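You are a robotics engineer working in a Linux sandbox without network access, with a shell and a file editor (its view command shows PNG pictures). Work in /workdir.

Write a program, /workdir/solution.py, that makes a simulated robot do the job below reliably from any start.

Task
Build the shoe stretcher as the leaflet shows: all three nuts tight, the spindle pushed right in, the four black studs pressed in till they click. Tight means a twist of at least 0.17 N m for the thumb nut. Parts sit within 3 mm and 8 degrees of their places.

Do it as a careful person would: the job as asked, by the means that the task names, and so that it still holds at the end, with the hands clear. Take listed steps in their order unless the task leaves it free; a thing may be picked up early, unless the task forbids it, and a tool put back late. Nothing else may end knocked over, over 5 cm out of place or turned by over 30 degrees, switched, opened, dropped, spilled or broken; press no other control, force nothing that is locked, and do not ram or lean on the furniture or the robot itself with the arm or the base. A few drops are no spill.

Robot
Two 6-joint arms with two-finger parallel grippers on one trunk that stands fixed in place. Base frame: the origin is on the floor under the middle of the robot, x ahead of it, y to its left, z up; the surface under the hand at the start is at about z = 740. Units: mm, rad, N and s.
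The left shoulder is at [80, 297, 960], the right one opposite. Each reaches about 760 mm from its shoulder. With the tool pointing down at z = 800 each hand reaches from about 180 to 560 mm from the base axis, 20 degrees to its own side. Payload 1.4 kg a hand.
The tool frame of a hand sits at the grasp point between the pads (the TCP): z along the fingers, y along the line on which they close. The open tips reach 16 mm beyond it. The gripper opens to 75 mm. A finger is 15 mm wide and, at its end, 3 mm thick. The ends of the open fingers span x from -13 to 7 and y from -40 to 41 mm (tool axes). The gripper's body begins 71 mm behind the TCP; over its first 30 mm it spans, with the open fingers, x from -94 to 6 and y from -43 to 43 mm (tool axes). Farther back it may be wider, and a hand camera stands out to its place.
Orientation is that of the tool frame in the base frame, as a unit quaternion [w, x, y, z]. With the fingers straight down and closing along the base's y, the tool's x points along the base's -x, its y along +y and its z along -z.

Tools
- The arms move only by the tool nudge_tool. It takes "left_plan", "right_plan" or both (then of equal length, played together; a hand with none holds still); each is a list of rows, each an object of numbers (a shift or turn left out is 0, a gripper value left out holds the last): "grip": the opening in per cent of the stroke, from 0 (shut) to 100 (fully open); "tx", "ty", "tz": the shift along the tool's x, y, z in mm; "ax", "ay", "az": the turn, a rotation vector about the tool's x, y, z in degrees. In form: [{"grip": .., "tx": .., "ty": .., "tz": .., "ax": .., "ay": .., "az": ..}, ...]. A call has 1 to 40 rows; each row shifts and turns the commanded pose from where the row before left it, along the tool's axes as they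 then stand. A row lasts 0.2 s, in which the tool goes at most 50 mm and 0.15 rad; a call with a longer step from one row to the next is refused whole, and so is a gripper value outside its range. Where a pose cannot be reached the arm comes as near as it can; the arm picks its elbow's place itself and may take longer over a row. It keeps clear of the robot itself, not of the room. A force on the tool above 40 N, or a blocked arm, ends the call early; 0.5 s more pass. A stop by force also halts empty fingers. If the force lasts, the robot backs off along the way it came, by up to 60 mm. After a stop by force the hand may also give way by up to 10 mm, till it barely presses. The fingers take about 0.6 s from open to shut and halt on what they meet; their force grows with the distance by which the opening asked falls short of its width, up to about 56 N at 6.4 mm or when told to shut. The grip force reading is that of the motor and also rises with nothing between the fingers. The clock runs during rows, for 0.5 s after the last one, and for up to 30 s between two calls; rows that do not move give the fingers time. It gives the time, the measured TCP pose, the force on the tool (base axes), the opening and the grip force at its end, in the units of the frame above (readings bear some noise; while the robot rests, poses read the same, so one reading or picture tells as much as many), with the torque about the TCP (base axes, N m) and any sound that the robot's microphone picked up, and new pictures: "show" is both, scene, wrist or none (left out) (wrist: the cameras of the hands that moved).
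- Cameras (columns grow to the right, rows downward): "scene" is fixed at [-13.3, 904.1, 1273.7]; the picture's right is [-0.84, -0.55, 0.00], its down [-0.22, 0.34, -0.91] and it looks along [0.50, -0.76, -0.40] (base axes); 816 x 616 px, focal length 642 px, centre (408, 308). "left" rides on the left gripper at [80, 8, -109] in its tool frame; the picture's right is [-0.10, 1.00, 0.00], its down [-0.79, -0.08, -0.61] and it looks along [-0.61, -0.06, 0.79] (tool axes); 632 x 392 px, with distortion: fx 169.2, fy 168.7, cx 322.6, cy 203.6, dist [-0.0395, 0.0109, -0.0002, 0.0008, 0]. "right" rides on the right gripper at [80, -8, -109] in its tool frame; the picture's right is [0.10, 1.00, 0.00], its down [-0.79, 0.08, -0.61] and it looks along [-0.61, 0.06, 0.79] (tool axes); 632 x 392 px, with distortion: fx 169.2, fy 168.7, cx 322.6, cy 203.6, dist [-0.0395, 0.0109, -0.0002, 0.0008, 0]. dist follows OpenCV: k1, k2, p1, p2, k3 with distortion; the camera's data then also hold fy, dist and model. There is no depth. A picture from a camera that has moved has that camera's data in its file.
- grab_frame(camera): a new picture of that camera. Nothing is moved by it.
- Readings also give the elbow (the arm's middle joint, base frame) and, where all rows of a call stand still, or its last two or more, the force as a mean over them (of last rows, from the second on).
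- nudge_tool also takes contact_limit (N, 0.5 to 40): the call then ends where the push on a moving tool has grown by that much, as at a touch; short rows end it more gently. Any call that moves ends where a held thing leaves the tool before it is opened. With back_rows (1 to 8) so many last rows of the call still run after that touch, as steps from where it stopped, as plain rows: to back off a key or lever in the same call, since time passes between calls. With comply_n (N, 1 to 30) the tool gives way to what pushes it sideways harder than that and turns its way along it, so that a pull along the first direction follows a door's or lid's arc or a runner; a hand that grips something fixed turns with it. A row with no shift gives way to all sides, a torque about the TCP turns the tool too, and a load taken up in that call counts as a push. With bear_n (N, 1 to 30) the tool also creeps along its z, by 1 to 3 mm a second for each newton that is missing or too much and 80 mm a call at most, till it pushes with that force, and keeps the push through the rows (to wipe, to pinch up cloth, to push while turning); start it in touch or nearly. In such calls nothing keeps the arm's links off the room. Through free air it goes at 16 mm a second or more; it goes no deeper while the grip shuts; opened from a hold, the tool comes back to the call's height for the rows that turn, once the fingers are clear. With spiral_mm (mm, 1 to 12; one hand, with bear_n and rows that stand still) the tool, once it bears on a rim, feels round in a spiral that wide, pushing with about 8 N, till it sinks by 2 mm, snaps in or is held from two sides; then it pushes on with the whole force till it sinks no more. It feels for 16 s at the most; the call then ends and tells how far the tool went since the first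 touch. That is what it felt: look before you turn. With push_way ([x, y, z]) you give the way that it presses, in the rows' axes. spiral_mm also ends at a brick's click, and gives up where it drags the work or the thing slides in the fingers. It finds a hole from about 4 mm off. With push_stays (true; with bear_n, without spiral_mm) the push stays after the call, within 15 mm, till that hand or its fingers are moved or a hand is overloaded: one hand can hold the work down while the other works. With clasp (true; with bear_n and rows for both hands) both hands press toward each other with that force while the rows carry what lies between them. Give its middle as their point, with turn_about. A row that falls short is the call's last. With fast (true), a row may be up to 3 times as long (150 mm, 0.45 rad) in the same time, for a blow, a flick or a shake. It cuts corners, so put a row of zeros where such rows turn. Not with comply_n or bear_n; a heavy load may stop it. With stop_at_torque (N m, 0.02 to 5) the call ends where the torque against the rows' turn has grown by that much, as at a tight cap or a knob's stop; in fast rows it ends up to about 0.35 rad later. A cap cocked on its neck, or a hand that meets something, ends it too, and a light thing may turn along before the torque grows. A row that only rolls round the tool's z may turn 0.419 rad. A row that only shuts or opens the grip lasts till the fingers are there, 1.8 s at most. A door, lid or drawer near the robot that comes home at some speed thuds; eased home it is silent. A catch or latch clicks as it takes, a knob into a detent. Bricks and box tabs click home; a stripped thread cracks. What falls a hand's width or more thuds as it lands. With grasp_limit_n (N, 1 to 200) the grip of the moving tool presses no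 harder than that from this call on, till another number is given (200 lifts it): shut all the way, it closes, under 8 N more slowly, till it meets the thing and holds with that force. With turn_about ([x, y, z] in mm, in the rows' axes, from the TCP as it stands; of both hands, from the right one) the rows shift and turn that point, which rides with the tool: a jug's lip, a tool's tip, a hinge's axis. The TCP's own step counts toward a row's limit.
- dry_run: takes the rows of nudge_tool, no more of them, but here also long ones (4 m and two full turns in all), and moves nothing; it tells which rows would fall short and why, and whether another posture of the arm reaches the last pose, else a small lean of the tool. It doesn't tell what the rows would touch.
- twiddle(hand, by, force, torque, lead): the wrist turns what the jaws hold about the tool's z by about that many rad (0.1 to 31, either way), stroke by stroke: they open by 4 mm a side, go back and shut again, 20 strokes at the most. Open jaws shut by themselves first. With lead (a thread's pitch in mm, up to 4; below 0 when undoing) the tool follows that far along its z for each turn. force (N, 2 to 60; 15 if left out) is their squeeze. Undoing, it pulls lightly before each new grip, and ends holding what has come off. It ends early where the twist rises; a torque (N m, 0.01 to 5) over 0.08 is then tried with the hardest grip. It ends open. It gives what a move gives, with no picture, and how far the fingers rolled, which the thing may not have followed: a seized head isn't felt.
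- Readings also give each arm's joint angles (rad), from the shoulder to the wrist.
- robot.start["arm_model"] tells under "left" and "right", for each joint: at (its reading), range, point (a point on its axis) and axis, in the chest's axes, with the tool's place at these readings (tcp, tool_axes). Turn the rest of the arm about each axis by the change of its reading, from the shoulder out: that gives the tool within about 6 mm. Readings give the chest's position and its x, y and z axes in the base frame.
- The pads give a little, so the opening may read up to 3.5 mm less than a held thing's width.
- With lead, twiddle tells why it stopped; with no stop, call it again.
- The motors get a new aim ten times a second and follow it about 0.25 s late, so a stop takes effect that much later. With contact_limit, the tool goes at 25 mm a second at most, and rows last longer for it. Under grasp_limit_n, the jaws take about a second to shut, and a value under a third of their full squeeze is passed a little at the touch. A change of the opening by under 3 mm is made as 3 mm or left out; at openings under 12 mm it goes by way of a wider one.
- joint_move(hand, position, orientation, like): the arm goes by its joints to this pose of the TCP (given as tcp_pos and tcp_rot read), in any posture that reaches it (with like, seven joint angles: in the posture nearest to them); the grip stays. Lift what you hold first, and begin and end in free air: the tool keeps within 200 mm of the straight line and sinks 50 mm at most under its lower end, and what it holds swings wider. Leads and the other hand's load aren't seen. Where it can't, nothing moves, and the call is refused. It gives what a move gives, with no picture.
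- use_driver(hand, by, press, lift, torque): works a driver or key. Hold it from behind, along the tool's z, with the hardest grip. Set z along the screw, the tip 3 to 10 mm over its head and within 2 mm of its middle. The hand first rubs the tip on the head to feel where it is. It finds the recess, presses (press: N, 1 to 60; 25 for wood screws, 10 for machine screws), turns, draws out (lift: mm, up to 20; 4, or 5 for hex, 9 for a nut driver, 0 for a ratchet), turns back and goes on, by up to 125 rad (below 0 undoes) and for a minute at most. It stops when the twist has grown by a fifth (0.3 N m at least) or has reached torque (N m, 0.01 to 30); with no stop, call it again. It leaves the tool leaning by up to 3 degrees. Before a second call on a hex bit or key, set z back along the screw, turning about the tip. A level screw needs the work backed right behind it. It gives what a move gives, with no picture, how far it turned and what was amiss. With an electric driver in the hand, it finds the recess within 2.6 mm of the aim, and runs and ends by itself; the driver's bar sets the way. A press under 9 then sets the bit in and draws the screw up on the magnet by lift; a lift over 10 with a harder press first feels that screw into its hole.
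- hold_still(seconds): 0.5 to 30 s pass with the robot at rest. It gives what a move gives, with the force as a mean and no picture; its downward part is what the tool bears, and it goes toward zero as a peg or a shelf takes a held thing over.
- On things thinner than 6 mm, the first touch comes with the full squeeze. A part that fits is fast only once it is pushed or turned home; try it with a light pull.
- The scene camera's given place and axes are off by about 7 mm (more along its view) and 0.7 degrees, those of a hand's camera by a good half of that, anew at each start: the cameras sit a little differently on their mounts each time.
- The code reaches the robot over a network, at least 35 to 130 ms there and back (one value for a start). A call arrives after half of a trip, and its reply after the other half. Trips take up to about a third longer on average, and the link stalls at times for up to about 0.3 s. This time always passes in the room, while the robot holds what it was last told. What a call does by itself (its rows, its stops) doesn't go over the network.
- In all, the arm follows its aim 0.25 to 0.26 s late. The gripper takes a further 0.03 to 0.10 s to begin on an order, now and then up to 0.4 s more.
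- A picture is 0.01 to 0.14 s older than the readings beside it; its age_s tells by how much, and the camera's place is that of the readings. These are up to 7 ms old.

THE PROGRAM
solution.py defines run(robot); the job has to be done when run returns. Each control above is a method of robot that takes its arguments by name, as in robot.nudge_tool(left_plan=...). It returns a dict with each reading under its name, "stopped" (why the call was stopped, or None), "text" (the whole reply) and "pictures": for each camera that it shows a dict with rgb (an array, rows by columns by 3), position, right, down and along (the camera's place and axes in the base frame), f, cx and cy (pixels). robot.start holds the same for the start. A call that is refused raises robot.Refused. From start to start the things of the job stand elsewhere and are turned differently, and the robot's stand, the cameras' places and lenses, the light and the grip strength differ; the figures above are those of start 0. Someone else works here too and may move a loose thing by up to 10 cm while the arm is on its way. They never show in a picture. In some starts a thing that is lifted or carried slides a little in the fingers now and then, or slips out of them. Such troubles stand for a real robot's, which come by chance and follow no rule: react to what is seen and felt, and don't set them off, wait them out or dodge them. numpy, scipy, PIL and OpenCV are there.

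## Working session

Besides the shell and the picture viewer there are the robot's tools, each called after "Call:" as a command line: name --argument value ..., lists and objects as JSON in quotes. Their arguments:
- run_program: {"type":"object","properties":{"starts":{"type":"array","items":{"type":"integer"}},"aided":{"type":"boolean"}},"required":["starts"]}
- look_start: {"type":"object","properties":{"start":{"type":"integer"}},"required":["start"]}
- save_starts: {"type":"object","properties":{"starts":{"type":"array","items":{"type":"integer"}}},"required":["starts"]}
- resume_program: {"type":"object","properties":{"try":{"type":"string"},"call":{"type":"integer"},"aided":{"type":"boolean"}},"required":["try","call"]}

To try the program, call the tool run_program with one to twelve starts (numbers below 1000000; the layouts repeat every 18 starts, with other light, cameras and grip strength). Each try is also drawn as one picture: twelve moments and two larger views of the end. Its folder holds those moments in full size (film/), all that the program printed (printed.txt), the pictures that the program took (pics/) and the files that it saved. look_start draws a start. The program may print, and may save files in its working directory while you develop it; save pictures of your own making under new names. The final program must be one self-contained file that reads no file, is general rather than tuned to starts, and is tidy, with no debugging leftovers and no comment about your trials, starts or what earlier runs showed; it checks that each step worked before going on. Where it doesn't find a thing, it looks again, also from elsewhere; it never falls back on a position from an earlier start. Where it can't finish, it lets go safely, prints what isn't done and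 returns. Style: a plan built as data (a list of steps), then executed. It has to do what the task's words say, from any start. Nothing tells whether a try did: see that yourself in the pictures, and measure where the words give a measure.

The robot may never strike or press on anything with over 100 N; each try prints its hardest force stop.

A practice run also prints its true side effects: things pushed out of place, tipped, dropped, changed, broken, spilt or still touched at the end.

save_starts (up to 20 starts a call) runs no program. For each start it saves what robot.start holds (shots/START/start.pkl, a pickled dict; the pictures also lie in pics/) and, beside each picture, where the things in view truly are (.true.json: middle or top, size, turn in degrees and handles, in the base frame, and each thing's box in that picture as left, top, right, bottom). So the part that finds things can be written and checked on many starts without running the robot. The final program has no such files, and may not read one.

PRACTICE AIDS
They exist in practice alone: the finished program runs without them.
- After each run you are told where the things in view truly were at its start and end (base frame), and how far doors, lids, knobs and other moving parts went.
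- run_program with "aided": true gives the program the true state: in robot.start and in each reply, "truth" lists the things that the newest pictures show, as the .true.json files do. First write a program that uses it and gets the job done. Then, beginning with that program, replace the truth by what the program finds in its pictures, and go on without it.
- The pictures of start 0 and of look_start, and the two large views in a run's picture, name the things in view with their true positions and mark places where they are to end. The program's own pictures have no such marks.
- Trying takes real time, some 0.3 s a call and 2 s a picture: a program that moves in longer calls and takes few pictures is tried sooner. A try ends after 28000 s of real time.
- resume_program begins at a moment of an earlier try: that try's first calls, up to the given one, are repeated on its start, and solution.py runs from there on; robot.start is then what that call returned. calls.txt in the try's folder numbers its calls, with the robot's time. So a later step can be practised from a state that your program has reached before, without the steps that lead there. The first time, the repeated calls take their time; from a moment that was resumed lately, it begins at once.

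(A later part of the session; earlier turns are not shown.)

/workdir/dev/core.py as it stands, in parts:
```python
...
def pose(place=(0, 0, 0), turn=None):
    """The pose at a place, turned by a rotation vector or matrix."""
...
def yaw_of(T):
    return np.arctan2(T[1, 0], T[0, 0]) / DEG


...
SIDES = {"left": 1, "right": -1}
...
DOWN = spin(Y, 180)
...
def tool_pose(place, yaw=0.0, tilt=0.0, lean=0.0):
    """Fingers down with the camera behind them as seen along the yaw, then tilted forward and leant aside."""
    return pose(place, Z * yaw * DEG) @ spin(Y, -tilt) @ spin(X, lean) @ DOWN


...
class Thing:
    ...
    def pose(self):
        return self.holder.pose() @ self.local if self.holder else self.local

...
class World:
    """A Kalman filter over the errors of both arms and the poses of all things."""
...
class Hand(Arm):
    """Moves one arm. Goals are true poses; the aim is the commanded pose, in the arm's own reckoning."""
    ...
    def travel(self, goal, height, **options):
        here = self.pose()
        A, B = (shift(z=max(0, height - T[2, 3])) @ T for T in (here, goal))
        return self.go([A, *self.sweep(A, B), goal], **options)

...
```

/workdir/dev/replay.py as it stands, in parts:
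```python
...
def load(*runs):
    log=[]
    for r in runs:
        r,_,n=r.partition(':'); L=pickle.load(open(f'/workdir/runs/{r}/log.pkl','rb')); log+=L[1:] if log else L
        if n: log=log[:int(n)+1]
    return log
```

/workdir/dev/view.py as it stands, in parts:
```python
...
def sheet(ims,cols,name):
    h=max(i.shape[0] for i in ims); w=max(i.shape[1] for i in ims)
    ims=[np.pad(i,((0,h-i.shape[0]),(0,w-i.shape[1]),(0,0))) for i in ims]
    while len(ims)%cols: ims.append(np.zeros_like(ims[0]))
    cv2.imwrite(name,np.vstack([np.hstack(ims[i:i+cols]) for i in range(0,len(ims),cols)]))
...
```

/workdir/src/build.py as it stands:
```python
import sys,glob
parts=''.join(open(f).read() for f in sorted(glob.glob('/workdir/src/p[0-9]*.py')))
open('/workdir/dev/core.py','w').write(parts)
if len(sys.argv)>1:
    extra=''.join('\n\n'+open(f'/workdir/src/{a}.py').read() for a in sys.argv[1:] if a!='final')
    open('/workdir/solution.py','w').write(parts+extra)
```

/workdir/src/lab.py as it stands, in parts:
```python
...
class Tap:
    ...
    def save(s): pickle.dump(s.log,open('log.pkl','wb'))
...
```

```bash
cd /workdir; cat w/layouts.txt | head -120; cat dev/lay.py dev/view.py dev/replay.py dev/t3.py dev/crop.py; ls runs shots shots/2 shots/2/pics
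```

```text
start 0
    stretcher frame [473.0, 122.0, 766.0] [216.0, 61.0, 51.0] -100.0 0 [740.0, 791.0]
    left toe block [648.0, -169.0, 758.0] [132.0, 41.0, 37.0] -105.0 0 [740.0, 777.0]
    right toe block [549.0, -120.0, 758.0] [132.0, 41.0, 37.0] -106.0 0 [740.0, 777.0]
    brass bearing [715.0, 503.0, 755.0] [22.0, 20.0, 30.0] -21.0 0 [740.0, 770.0]
    wedge [409.0, 319.0, 760.0] [27.0, 24.0, 40.0] 163.0 0 [740.0, 780.0]
    heel block [481.0, 387.0, 757.0] [36.0, 50.0, 34.0] -124.0 0 [740.0, 774.0]
    link plate [592.0, 283.0, 760.0] [24.0, 64.0, 4.0] -3.0 0 [758.0, 762.0]
    spindle [658.0, 359.0, 764.0] [240.0, 26.0, 26.0] -93.0 9 [749.0, 779.0]
    pressure stud [334.0, -91.0, 758.0] [16.0, 16.0, 20.0] -90.0 0 [748.0, 768.0]
    pressure stud [334.0, -127.0, 758.0] [16.0, 16.0, 20.0] -90.0 0 [748.0, 768.0]
    pressure stud [334.0, -163.0, 758.0] [16.0, 16.0, 20.0] -90.0 0 [748.0, 768.0]
    pressure stud [333.0, -199.0, 758.0] [16.0, 16.0, 20.0] -90.0 0 [748.0, 768.0]
    thumb nut [424.0, -143.0, 747.0] [23.0, 23.0, 14.0] 97.0 0 [740.0, 754.0]
    thumb nut [421.0, -74.0, 747.0] [23.0, 23.0, 14.0] 131.0 0 [740.0, 754.0]
    thumb nut [477.0, -318.0, 747.0] [23.0, 23.0, 14.0] -124.0 0 [740.0, 754.0]
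    black plug [362.0, -498.0, 746.0] [12.0, 12.0, 52.0] -90.0 90 [740.0, 752.0]
start 1
    stretcher frame [328.0, 138.0, 766.0] [216.0, 61.0, 51.0] -178.0 0 [740.0, 791.0]
    left toe block [563.0, -359.0, 758.0] [132.0, 41.0, 37.0] -82.0 0 [740.0, 777.0]
    right toe block [448.0, -304.0, 758.0] [132.0, 41.0, 37.0] -87.0 0 [740.0, 777.0]
    brass bearing [370.0, 43.0, 755.0] [22.0, 20.0, 30.0] -62.0 0 [740.0, 770.0]
    wedge [283.0, 206.0, 760.0] [27.0, 24.0, 40.0] 104.0 0 [740.0, 780.0]
    heel block [458.0, -39.0, 757.0] [36.0, 50.0, 34.0] -155.0 0 [740.0, 774.0]
    link plate [528.0, 137.0, 760.0] [24.0, 64.0, 4.0] 8.0 0 [758.0, 762.0]
    spindle [577.0, 224.0, 764.0] [240.0, 26.0, 26.0] -82.0 9 [749.0, 779.0]
    pressure stud [237.0, -305.0, 758.0] [16.0, 16.0, 20.0] -85.0 0 [748.0, 768.0]
    pressure stud [241.0, -340.0, 758.0] [16.0, 16.0, 20.0] -85.0 0 [748.0, 768.0]
    pressure stud [244.0, -376.0, 758.0] [16.0, 16.0, 20.0] -85.0 0 [748.0, 768.0]
    pressure stud [247.0, -412.0, 758.0] [16.0, 16.0, 20.0] -85.0 0 [748.0, 768.0]
    thumb nut [348.0, -224.0, 747.0] [23.0, 23.0, 14.0] -131.0 0 [740.0, 754.0]
    thumb nut [278.0, -235.0, 747.0] [23.0, 23.0, 14.0] -63.0 0 [740.0, 754.0]
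    thumb nut [380.0, -408.0, 747.0] [23.0, 23.0, 14.0] -80.0 0 [740.0, 754.0]
    plug block [242.0, -358.0, 747.0] [150.0, 40.0, 14.0] -85.0 0 [740.0, 754.0]
start 2
    stretcher frame [317.0, -83.0, 766.0] [216.0, 61.0, 51.0] -145.0 0 [740.0, 791.0]
    left toe block [466.0, -279.0, 758.0] [132.0, 41.0, 37.0] -94.0 0 [740.0, 777.0]
    right toe block [398.0, -293.0, 758.0] [132.0, 41.0, 37.0] -94.0 0 [740.0, 777.0]
    brass bearing [231.0, 43.0, 755.0] [22.0, 20.0, 30.0] -143.0 0 [740.0, 770.0]
    wedge [252.0, 250.0, 760.0] [27.0, 24.0, 40.0] 16.0 0 [740.0, 780.0]
    heel block [307.0, 354.0, 757.0] [36.0, 50.0, 34.0] -64.0 0 [740.0, 774.0]
    link plate [412.0, 89.0, 760.0] [24.0, 64.0, 4.0] 7.0 0 [758.0, 762.0]
    spindle [463.0, 175.0, 764.0] [240.0, 26.0, 26.0] -83.0 9 [749.0, 779.0]
    pressure stud [199.0, -232.0, 758.0] [16.0, 16.0, 20.0] -66.0 0 [748.0, 768.0]
    pressure stud [214.0, -265.0, 758.0] [16.0, 16.0, 20.0] -66.0 0 [748.0, 768.0]
    pressure stud [228.0, -298.0, 758.0] [16.0, 16.0, 20.0] -66.0 0 [748.0, 768.0]
    pressure stud [243.0, -330.0, 758.0] [16.0, 16.0, 20.0] -66.0 0 [748.0, 768.0]
    thumb nut [329.0, -205.0, 747.0] [23.0, 23.0, 14.0] -92.0 0 [740.0, 754.0]
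    thumb nut [337.0, -253.0, 747.0] [23.0, 23.0, 14.0] -27.0 0 [740.0, 754.0]
    thumb nut [332.0, -363.0, 747.0] [23.0, 23.0, 14.0] -6.0 0 [740.0, 754.0]
    plug block [221.0, -281.0, 747.0] [150.0, 40.0, 14.0] -66.0 0 [740.0, 754.0]
start 3
    stretcher frame [490.0, -87.0, 766.0] [216.0, 61.0, 51.0] 83.0 0 [740.0, 791.0]
    left toe block [539.0, -315.0, 758.0] [132.0, 41.0, 37.0] -98.0 0 [740.0, 777.0]
    right toe block [444.0, -319.0, 758.0] [132.0, 41.0, 37.0] -85.0 0 [740.0, 777.0]
    brass bearing [610.0, 103.0, 755.0] [22.0, 20.0, 30.0] -146.0 0 [740.0, 770.0]
    wedge [355.0, 139.0, 760.0] [27.0, 24.0, 40.0] 167.0 0 [740.0, 780.0]
    heel block [254.0, -126.0, 757.0] [36.0, 50.0, 34.0] -125.0 0 [740.0, 774.0]
    link plate [511.0, 202.0, 760.0] [24.0, 64.0, 4.0] 8.0 0 [758.0, 762.0]
    spindle [560.0, 289.0, 764.0] [240.0, 26.0, 26.0] -82.0 9 [749.0, 779.0]
    pressure stud [244.0, -221.0, 758.0] [16.0, 16.0, 20.0] -83.0 0 [748.0, 768.0]
    pressure stud [248.0, -256.0, 758.0] [16.0, 16.0, 20.0] -83.0 0 [748.0, 768.0]
    pressure stud [252.0, -292.0, 758.0] [16.0, 16.0, 20.0] -83.0 0 [748.0, 768.0]
    pressure stud [257.0, -328.0, 758.0] [16.0, 16.0, 20.0] -83.0 0 [748.0, 768.0]
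    thumb nut [416.0, -94.0, 747.0] [23.0, 23.0, 14.0] -160.0 0 [740.0, 754.0]
    thumb nut [356.0, -281.0, 747.0] [23.0, 23.0, 14.0] 121.0 0 [740.0, 754.0]
    thumb nut [360.0, -331.0, 747.0] [23.0, 23.0, 14.0] -148.0 0 [740.0, 754.0]
    plug block [250.0, -274.0, 747.0] [150.0, 40.0, 14.0] -83.0 0 [740.0, 754.0]
start 4
    stretcher frame [455.0, -56.0, 766.0] [216.0, 61.0, 51.0] -8.0 0 [740.0, 791.0]
    left toe block [612.0, -354.0, 758.0] [132.0, 41.0, 37.0] -127.0 0 [740.0, 777.0]
    right toe block [500.0, -205.0, 758.0] [132.0, 41.0, 37.0] -104.0 0 [740.0, 777.0]
    brass bearing [316.0, 305.0, 755.0] [22.0, 20.0, 30.0] -38.0 0 [740.0, 770.0]
    wedge [427.0, 73.0, 760.0] [27.0, 24.0, 40.0] 17.0 0 [740.0, 780.0]
    heel block [419.0, 398.0, 757.0] [36.0, 50.0, 34.0] 160.0 0 [740.0, 774.0]
    link plate [560.0, 147.0, 760.0] [24.0, 64.0, 4.0] 9.0 0 [758.0, 762.0]
    spindle [608.0, 235.0, 764.0] [240.0, 26.0, 26.0] -81.0 9 [749.0, 779.0]
    pressure stud [298.0, -223.0, 758.0] [16.0, 16.0, 20.0] -95.0 0 [748.0, 768.0]
    pressure stud [295.0, -259.0, 758.0] [16.0, 16.0, 20.0] -95.0 0 [748.0, 768.0]
    pressure stud [292.0, -295.0, 758.0] [16.0, 16.0, 20.0] -95.0 0 [748.0, 768.0]
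    pressure stud [288.0, -330.0, 758.0] [16.0, 16.0, 20.0] -95.0 0 [748.0, 768.0]
    thumb nut [422.0, -211.0, 747.0] [23.0, 23.0, 14.0] -46.0 0 [740.0, 754.0]
    thumb nut [366.0, -246.0, 747.0] [23.0, 23.0, 14.0] 168.0 0 [740.0, 754.0]
    thumb nut [356.0, -339.0, 747.0] [23.0, 23.0, 14.0] 147.0 0 [740.0, 754.0]
    plug block [293.0, -277.0, 747.0] [150.0, 40.0, 14.0] -95.0 0 [740.0, 754.0]
start 5
    stretcher frame [557.0, -126.0, 766.0] [216.0, 61.0, 51.0] 47.0 0 [740.0, 791.0]
    left toe block [616.0, -358.0, 758.0] [132.0, 41.0, 37.0] -94.0 0 [740.0, 777.0]
    right toe block [498.0, -361.0, 758.0] [132.0, 41.0, 37.0] -107.0 0 [740.0, 777.0]
    brass bearing [653.0, 147.0, 755.0] [22.0, 20.0, 30.0] -141.0 0 [740.0, 770.0]
    wedge [683.0, 309.0, 760.0] [27.0, 24.0, 40.0] 178.0 0 [740.0, 780.0]
    heel block [317.0, 33.0, 757.0] [36.0, 50.0, 34.0] -33.0 0 [740.0, 774.0]
    link plate [526.0, 125.0, 760.0] [24.0, 64.0, 4.0] 0.0 0 [758.0, 762.0]
    spindle [586.0, 204.0, 764.0] [240.0, 26.0, 26.0] -90.0 9 [749.0, 779.0]
    pressure stud [340.0, -242.0, 758.0] [16.0, 16.0, 20.0] -91.0 0 [748.0, 768.0]
    pressure stud [339.0, -278.0, 758.0] [16.0, 16.0, 20.0] -91.0 0 [748.0, 768.0]
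    pressure stud [339.0, -314.0, 758.0] [16.0, 16.0, 20.0] -91.0 0 [748.0, 768.0]
    pressure stud [338.0, -350.0, 758.0] [16.0, 16.0, 20.0] -91.0 0 [748.0, 768.0]
    thumb nut [315.0, -129.0, 747.0] [23.0, 23.0, 14.0] -78.0 0 [740.0, 754.0]
    thumb nut [521.0, -261.0, 747.0] [23.0, 23.0, 14.0] -80.0 0 [740.0, 754.0]
    thumb nut [397.0, -379.0, 747.0] [23.0, 23.0, 14.0] -102.0 0 [740.0, 754.0]
    black plug [312.0, -648.0, 746.0] [12.0, 12.0, 52.0] -90.0 90 [740.0, 752.0]
start 6
    stretcher frame [461.0, 3.0, 766.0] [216.0, 61.0, 51.0] 123.0 0 [740.0, 791.0]
    left toe block [561.0, -212.0, 758.0] [132.0, 41.0, 37.0] -68.0 0 [740.0, 777.0]
    right toe block [426.0, -194.0, 758.0] [132.0, 41.0, 37.0] -77.0 0 [740.0, 777.0]
    brass bearing [318.0, 16.0, 755.0] [22.0, 20.0, 30.0] 46.0 0 [740.0, 770.0]
    wedge [283.0, 298.0, 760.0] [27.0, 24.0, 40.0] 121.0 0 [740.0, 780.0]
    heel block [364.0, 222.0, 757.0] [36.0, 50.0, 34.0] 110.0 0 [740.0, 774.0]
    link plate [502.0, 293.0, 760.0] [24.0, 64.0, 4.0] 8.0 0 [758.0, 762.0]
    spindle [552.0, 379.0, 764.0] [240.0, 26.0, 26.0] -82.0 9 [749.0, 779.0]
    pressure stud [242.0, -156.0, 758.0] [16.0, 16.0, 20.0] -94.0 0 [748.0, 768.0]
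    pressure stud [240.0, -192.0, 758.0] [16.0, 16.0, 20.0] -94.0 0 [748.0, 768.0]
    pressure stud [238.0, -228.0, 758.0] [16.0, 16.0, 20.0] -94.0 0 [748.0, 768.0]
    pressure stud [235.0, -264.0, 758.0] [16.0, 16.0, 20.0] -94.0 0 [748.0, 768.0]
    thumb nut [254.0, -78.0, 747.0] [23.0, 23.0, 14.0] -112.0 0 [740.0, 754.0]
    thumb nut [352.0, -148.0, 747.0] [23.0, 23.0, 14.0] -157.0 0 [740.0, 754.0]
    thumb nut [469.0, -382.0, 747.0] [23.0, 23.0, 14.0] 157.0 0 [740.0, 754.0]
    plug block [239.0, -210.0, 747.0] [150.0, 40.0, 14.0] -94.0 0 [740.0, 754.0]
start 7
from ba import *
from xlib import ok,down,Rz,Ry,Rx,DOWN,rad
import glob
def layout(s):
    out=[]
    for f in glob.glob(f'/workdir/shots/{s}/pics/*.true.json'):
        d=json.load(open(f)); d=d if isinstance(d,list) else d['things']
        for t in d:
            if not any(u['name']==t['name'] and np.linalg.norm(np.subtract(u['centre'],t['centre']))<5 for u in out): out.append(t)
    return out
if __name__=='__main__':
  for s in range(18):
    L=layout(s); line=[]
    for t in sorted(L,key=lambda t:KIND.get(t['name'],'z')):
        k=KIND.get(t['name'])
        if k in(None,'stud','board','block'): continue
        x,y,z=t['centre']; best=None
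        yaws={'nut':range(0,360,15),'bearing':(0,90,180,270),'heel':(0,90,180,270),'link':(90,270),'wedge':(0,180)}.get(k,(0,180))
        p=np.array([x,y,765.])
        if k=='spindle': p+=Rz(rad(t['yaw']))@[-90,0,0]
        for mis in (0,15,30,45,60,75):
          for tilt in (0,15,30,45,60):
            for h in SIDE:
                for a in yaws:
                  for m in (mis,-mis):
                    for sg in (1,-1):
                        if best is None and ok(h,p,down(t['yaw']+a+m,sg*tilt)) and ok(h,p+[0,0,50],down(t['yaw']+a+m,sg*tilt)): best=(h[0],sg*tilt,m)
        if k=='nut' and best[1:]==(0,0): continue
        line.append(f"{k}({x:.0f},{y:.0f},{t['yaw']:.0f})"+(best[0] if best and best[1:]==(0,0) else str(best).replace(' ','').replace("'",'')))
    print(s,' '.join(line))
import sys; sys.path.insert(0,'/workdir/dev')
from xlib import *
import cv2
def K(p): return np.array([[p['f'],0,p['cx']],[0,p.get('fy',p['f']),p['cy']],[0,0,1]])
def proj(p,P,Rc=None,pos=None):
    Rc=np.array([p['right'],p['down'],p['along']]) if Rc is None else Rc
    pos=p['position'] if pos is None else pos
    c=(np.atleast_2d(P)-pos)@Rc.T
    x,y=c[:,0]/c[:,2],c[:,1]/c[:,2]
    if 'dist' in p:
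        k1,k2,p1,p2,_=p['dist']; r2=x*x+y*y; k=1+k1*r2+k2*r2*r2
        x,y=x*k+2*p1*x*y+p2*(r2+2*x*x),y*k+p1*(r2+2*y*y)+2*p2*x*y
    return np.stack([p['f']*x+p['cx'],p.get('fy',p['f'])*y+p['cy']],1)
def lookat(p,tgt,half=45,n=400,Rc=None,pos=None):
    # virtual pinhole looking at tgt, upright
    pos=p['position'] if pos is None else pos
    z=np.array(tgt,float)-pos; d=np.linalg.norm(z); z/=d
    x=np.cross(z,[0,0,1.]); x/=np.linalg.norm(x); y=np.cross(z,x)
    g=np.linspace(-half,half,n); u,v=np.meshgrid(g,g)
    P=np.array(tgt)+u[...,None]*x+v[...,None]*y
    m=proj(p,P.reshape(-1,3),Rc,pos).reshape(n,n,2).astype(np.float32)
    return cv2.remap(np.ascontiguousarray(p['rgb'][...,::-1]),m[...,0],m[...,1],cv2.INTER_CUBIC)
def sheet(ims,cols,name):
    h=max(i.shape[0] for i in ims); w=max(i.shape[1] for i in ims)
    ims=[np.pad(i,((0,h-i.shape[0]),(0,w-i.shape[1]),(0,0))) for i in ims]
    while len(ims)%cols: ims.append(np.zeros_like(ims[0]))
    cv2.imwrite(name,np.vstack([np.hstack(ims[i:i+cols]) for i in range(0,len(ims),cols)]))
def label(im,t):
    cv2.putText(im,str(t),(4,18),0,0.6,(0,0,255),2); return im
import pickle,sys,os,numpy as np
class Done(BaseException): pass
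class Fake:
    class Refused(Exception): pass
    def __init__(s,log): s.log=log; s.start=log[0][2]; s.i=0
    def __getattr__(s,name):
        def f(**k):
            s.i+=1
            if s.i>=len(s.log): raise Done()
            assert s.log[s.i][0]==name,(s.i,name,s.log[s.i][0]); return s.log[s.i][2]
        return f
def load(*runs):
    log=[]
    for r in runs:
        r,_,n=r.partition(':'); L=pickle.load(open(f'/workdir/runs/{r}/log.pkl','rb')); log+=L[1:] if log else L
        if n: log=log[:int(n)+1]
    return log
from replay import *
src=open(f'/workdir/runs/{sys.argv[1]}/solution.py').read()
exec(src)
log=load(sys.argv[1])
def checkpoint(*a): pass
Tap.save=lambda s:None
_l=Hand.look
def lk(s,*wanted):
    s.robot.replay=1
    o=_l(s,*wanted); line=f'   @{s.robot.n}'
    for t in wanted:
        c=[u for u in s.robot.truth if NAMES.get(u['name'])==t.kind]
        if c:
            T=min((truepose(u) for u in c),key=lambda T:norm(T[:3,3]-t.pose()[:3,3])); line+=f' {t.kind} {(t.pose()[:3,3]-T[:3,3]).round(1)} rot{(turn_of(t.pose()@inverse(T))/DEG).round(1)[:2]}'
    print(line,file=sys.stderr); return o
Hand.look=lk
os.chdir('/workdir/w')
try: run(Fake(log))
except Done: pass
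import sys,cv2,numpy as np
# crop.py run x0 x1 y0 y1 cols n...   (overlay pics, 2x coordinates)
run=sys.argv[1]; x0,x1,y0,y1,cols=map(int,sys.argv[2:7]); ims=[]
for n in sys.argv[7:]:
    im=cv2.imread(f'/workdir/runs/{run}/v/{int(n):03d}.jpg')[y0:y1,x0:x1].copy(); cv2.putText(im,n,(4,18),0,.6,(0,0,255),2); ims.append(im)
while len(ims)%cols: ims.append(ims[0]*0)
cv2.imwrite('/workdir/w/a.png',np.vstack([np.hstack(ims[i:i+cols]) for i in range(0,len(ims),cols)]))
runs:
002_start0
003_start2
004_start2
005_start17
006_start2
006_start5
007_start2
008_start2
009_start2
010_start2
011_start2
012_start2
013_start2
014_start2
015_start2
016_start2
017_start2

shots:
0
1
10
11
12
13
14
15
16
17
2
3
4
5
6
7
8
9

shots/2:
pics
start.pkl

shots/2/pics:
000_left.json
000_left.png
000_left.true.json
000_right.json
000_right.png
000_right.true.json
000_scene.json
000_scene.png
000_scene.true.json
```

View /workdir/start0/pics/000_scene.png

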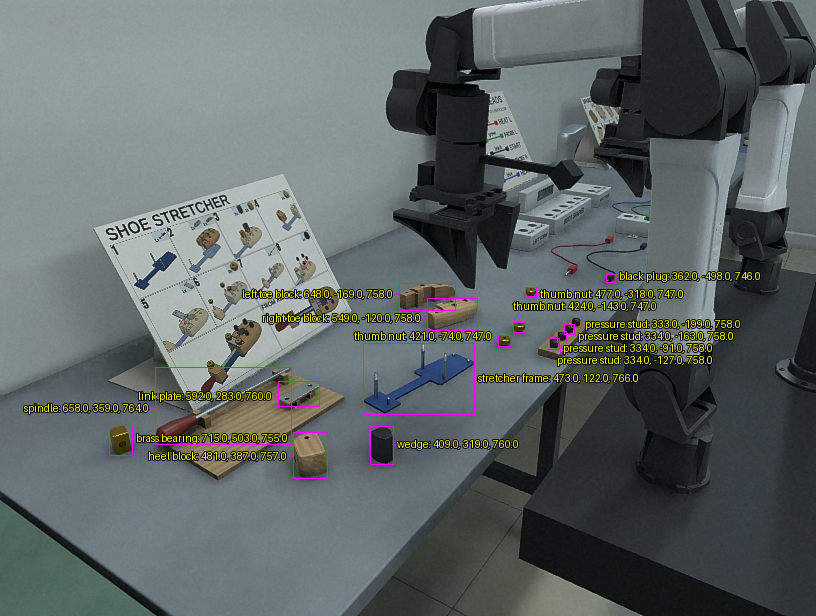

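View /workdir/w/a.png

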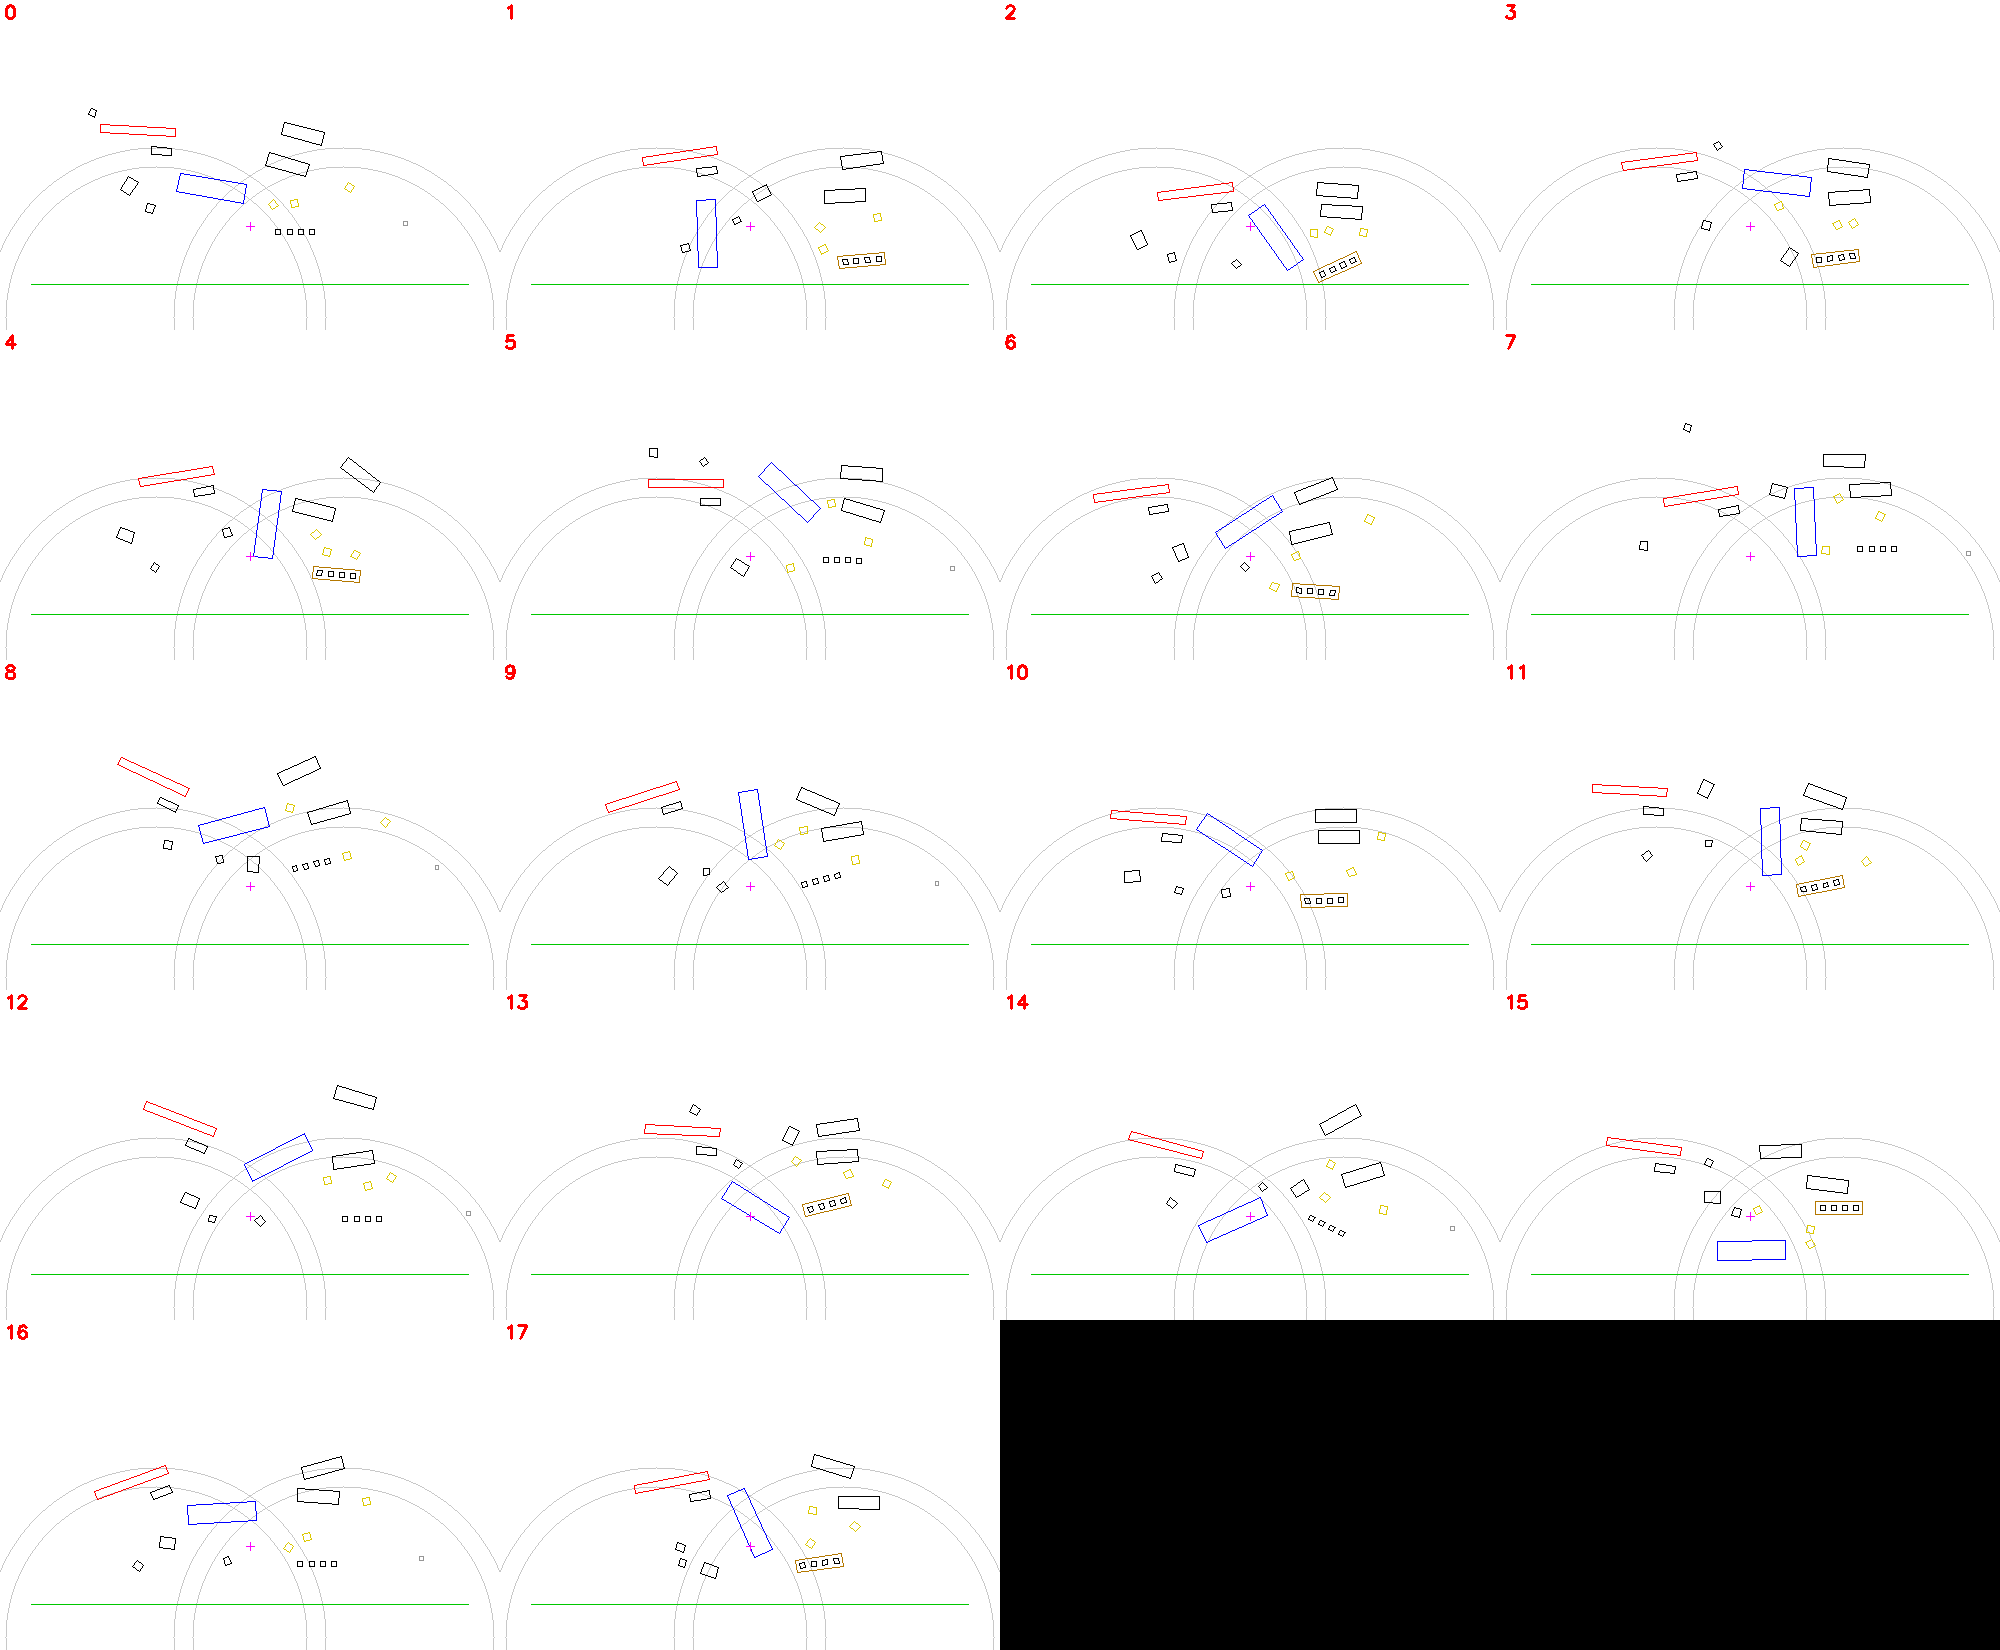

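```bash
cd /workdir/dev; export OMP_NUM_THREADS=1 OPENBLAS_NUM_THREADS=1; python - <<'E'
from core import *
import pickle
np.set_printoptions(precision=0,suppress=True,linewidth=200)
ims=[]
for s in range(18):
    r=pickle.load(open(f'../shots/{s}/start.pkl','rb'))
    o=''
    for h in SIDES:
        w,x,y,z=r[h+'_tcp_rot']; T=pose(r[h+'_tcp_pos'],Rotation.from_quat([x,y,z,w]).as_matrix())
        o+=f" {T[:3,3]} yaw{yaw_of(T@DOWN):.0f} z{T[2,2]:.2f}"
    print(s,o,r['pictures']['scene']['position'])
    if s in (5,7,11,13,14,10): ims.append(cv2.resize(r['pictures']['scene']['rgb'][...,::-1],None,fx=.8,fy=.8,interpolation=cv2.INTER_AREA))
from view import sheet
sheet(ims,3,'../w/a.png')
E
```

```text
0  [ 306.  249. 1014.] yaw0 z-1.00 [ 295. -411.  984.] yaw-0 z-1.00 [ -13.  904. 1274.]
1  [304. 136. 959.] yaw-0 z-1.00 [ 347. -187.  959.] yaw0 z-1.00 [ -121. -1220.  1163.]
2  [271.  36. 960.] yaw-0 z-1.00 [ 279. -184. 1013.] yaw-0 z-1.00 [ 325.  843. 1153.]
3  [306. 133. 960.] yaw-0 z-1.00 [ 305. -137.  960.] yaw-0 z-1.00 [  -0. -827. 1156.]
4  [305. 139. 960.] yaw-0 z-1.00 [ 353. -178.  959.] yaw-0 z-1.00 [ -397. -1004.  1276.]
5  [279. 435. 958.] yaw-0 z-1.00 [ 240. -487. 1018.] yaw-0 z-1.00 [ 250. -902. 1218.]
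6  [ 254.   96. 1015.] yaw-0 z-1.00 [ 300. -144.  960.] yaw-0 z-1.00 [  97.  898. 1288.]
7  [ 270.   49. 1003.] yaw-0 z-1.00 [ 265. -583.  960.] yaw-0 z-1.00 [ -20. 1054. 1230.]
8  [301. 144. 993.] yaw0 z-1.00 [ 270. -451.  958.] yaw-0 z-1.00 [ 191.  797. 1274.]
9  [304. 134. 959.] yaw-0 z-1.00 [ 266. -460.  958.] yaw-0 z-1.00 [ 121.  838. 1230.]
10  [ 325.  224. 1002.] yaw0 z-1.00 [ 266.  -59. 1013.] yaw0 z-1.00 [  12. -811. 1237.]
11  [302. 144. 960.] yaw-0 z-1.00 [ 292. -162. 1012.] yaw-0 z-1.00 [  178. -1178.  1271.]
12  [267.  52. 960.] yaw-0 z-1.00 [ 288. -567.  960.] yaw-0 z-1.00 [ 223.  788. 1129.]
13  [ 254.   99. 1020.] yaw-0 z-1.00 [ 373. -251.  959.] yaw-0 z-1.00 [  26.  711. 1124.]
14  [311. 119. 960.] yaw-0 z-1.00 [ 249. -478. 1012.] yaw-0 z-1.00 [ -55. -819. 1138.]
15  [ 254.   99. 1009.] yaw-0 z-1.00 [ 319. -100.  960.] yaw-0 z-1.00 [  57. -798. 1114.]
16  [304. 133. 959.] yaw-0 z-1.00 [ 276. -442.  977.] yaw-0 z-1.00 [ -16.  805. 1289.]
17  [319. 104. 959.] yaw0 z-1.00 [ 294. -158. 1003.] yaw-0 z-1.00 [ 310. -892. 1078.]
```

View /workdir/w/a.png

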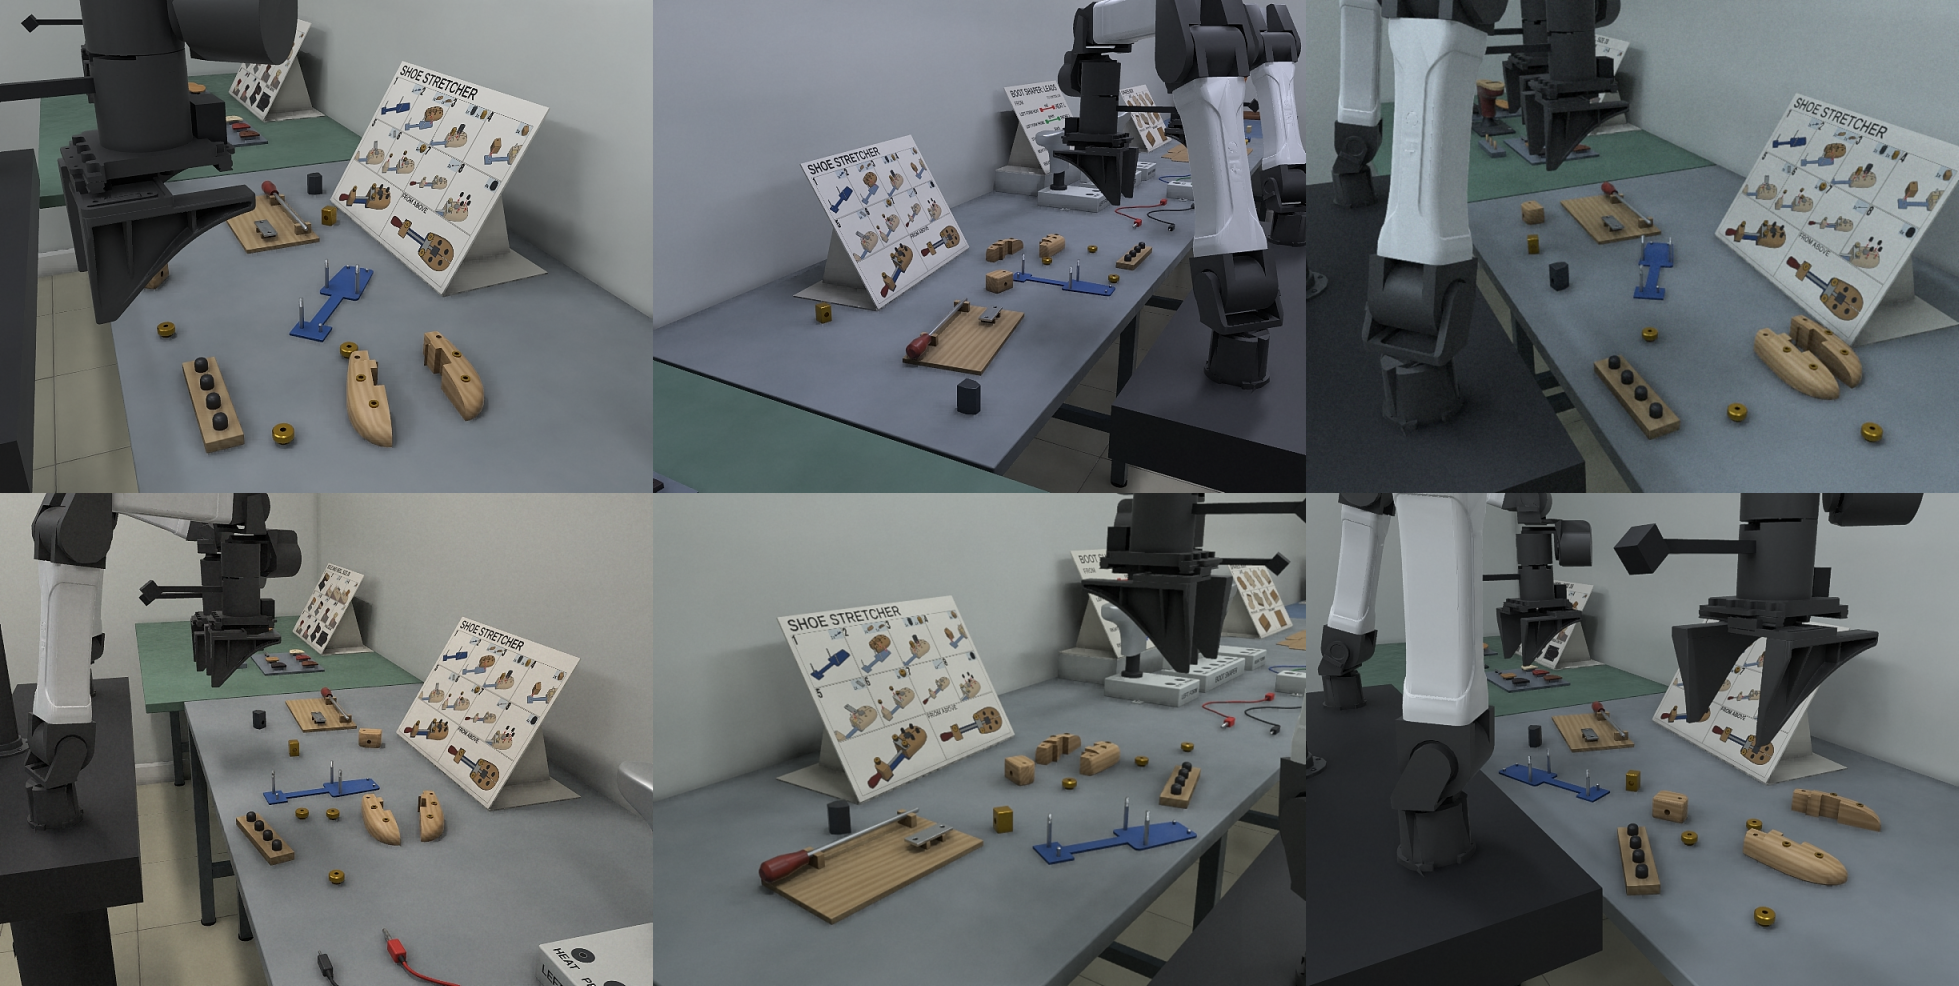

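```bash
cd /workdir/src; cat > surv.py <<'E'
def run(robot):
    tap=Tap(robot)
    try:
        w=World(); L,R=Hand(w,'left',tap),Hand(w,'right',tap); w.arms=[L,R]
        park=lambda h:h.travel(tool_pose((230,500*h.side,950),40*h.side),940,pace=45)
        park(R)
        for h in (L,R):
            s=h.side
            for p,yaw,tilt in (((330,400,900),10,0),((340,230,900),0,0),((350,50,900),-20,0),((450,110,920),-15,28),((480,380,920),10,28)):
                h.travel(tool_pose((p[0],p[1]*s,p[2]),yaw*s,tilt),890,look=True,pace=45)
            park(h)
    finally: tap.save()
E
python build.py lab surv
```

```text
(no output)
```

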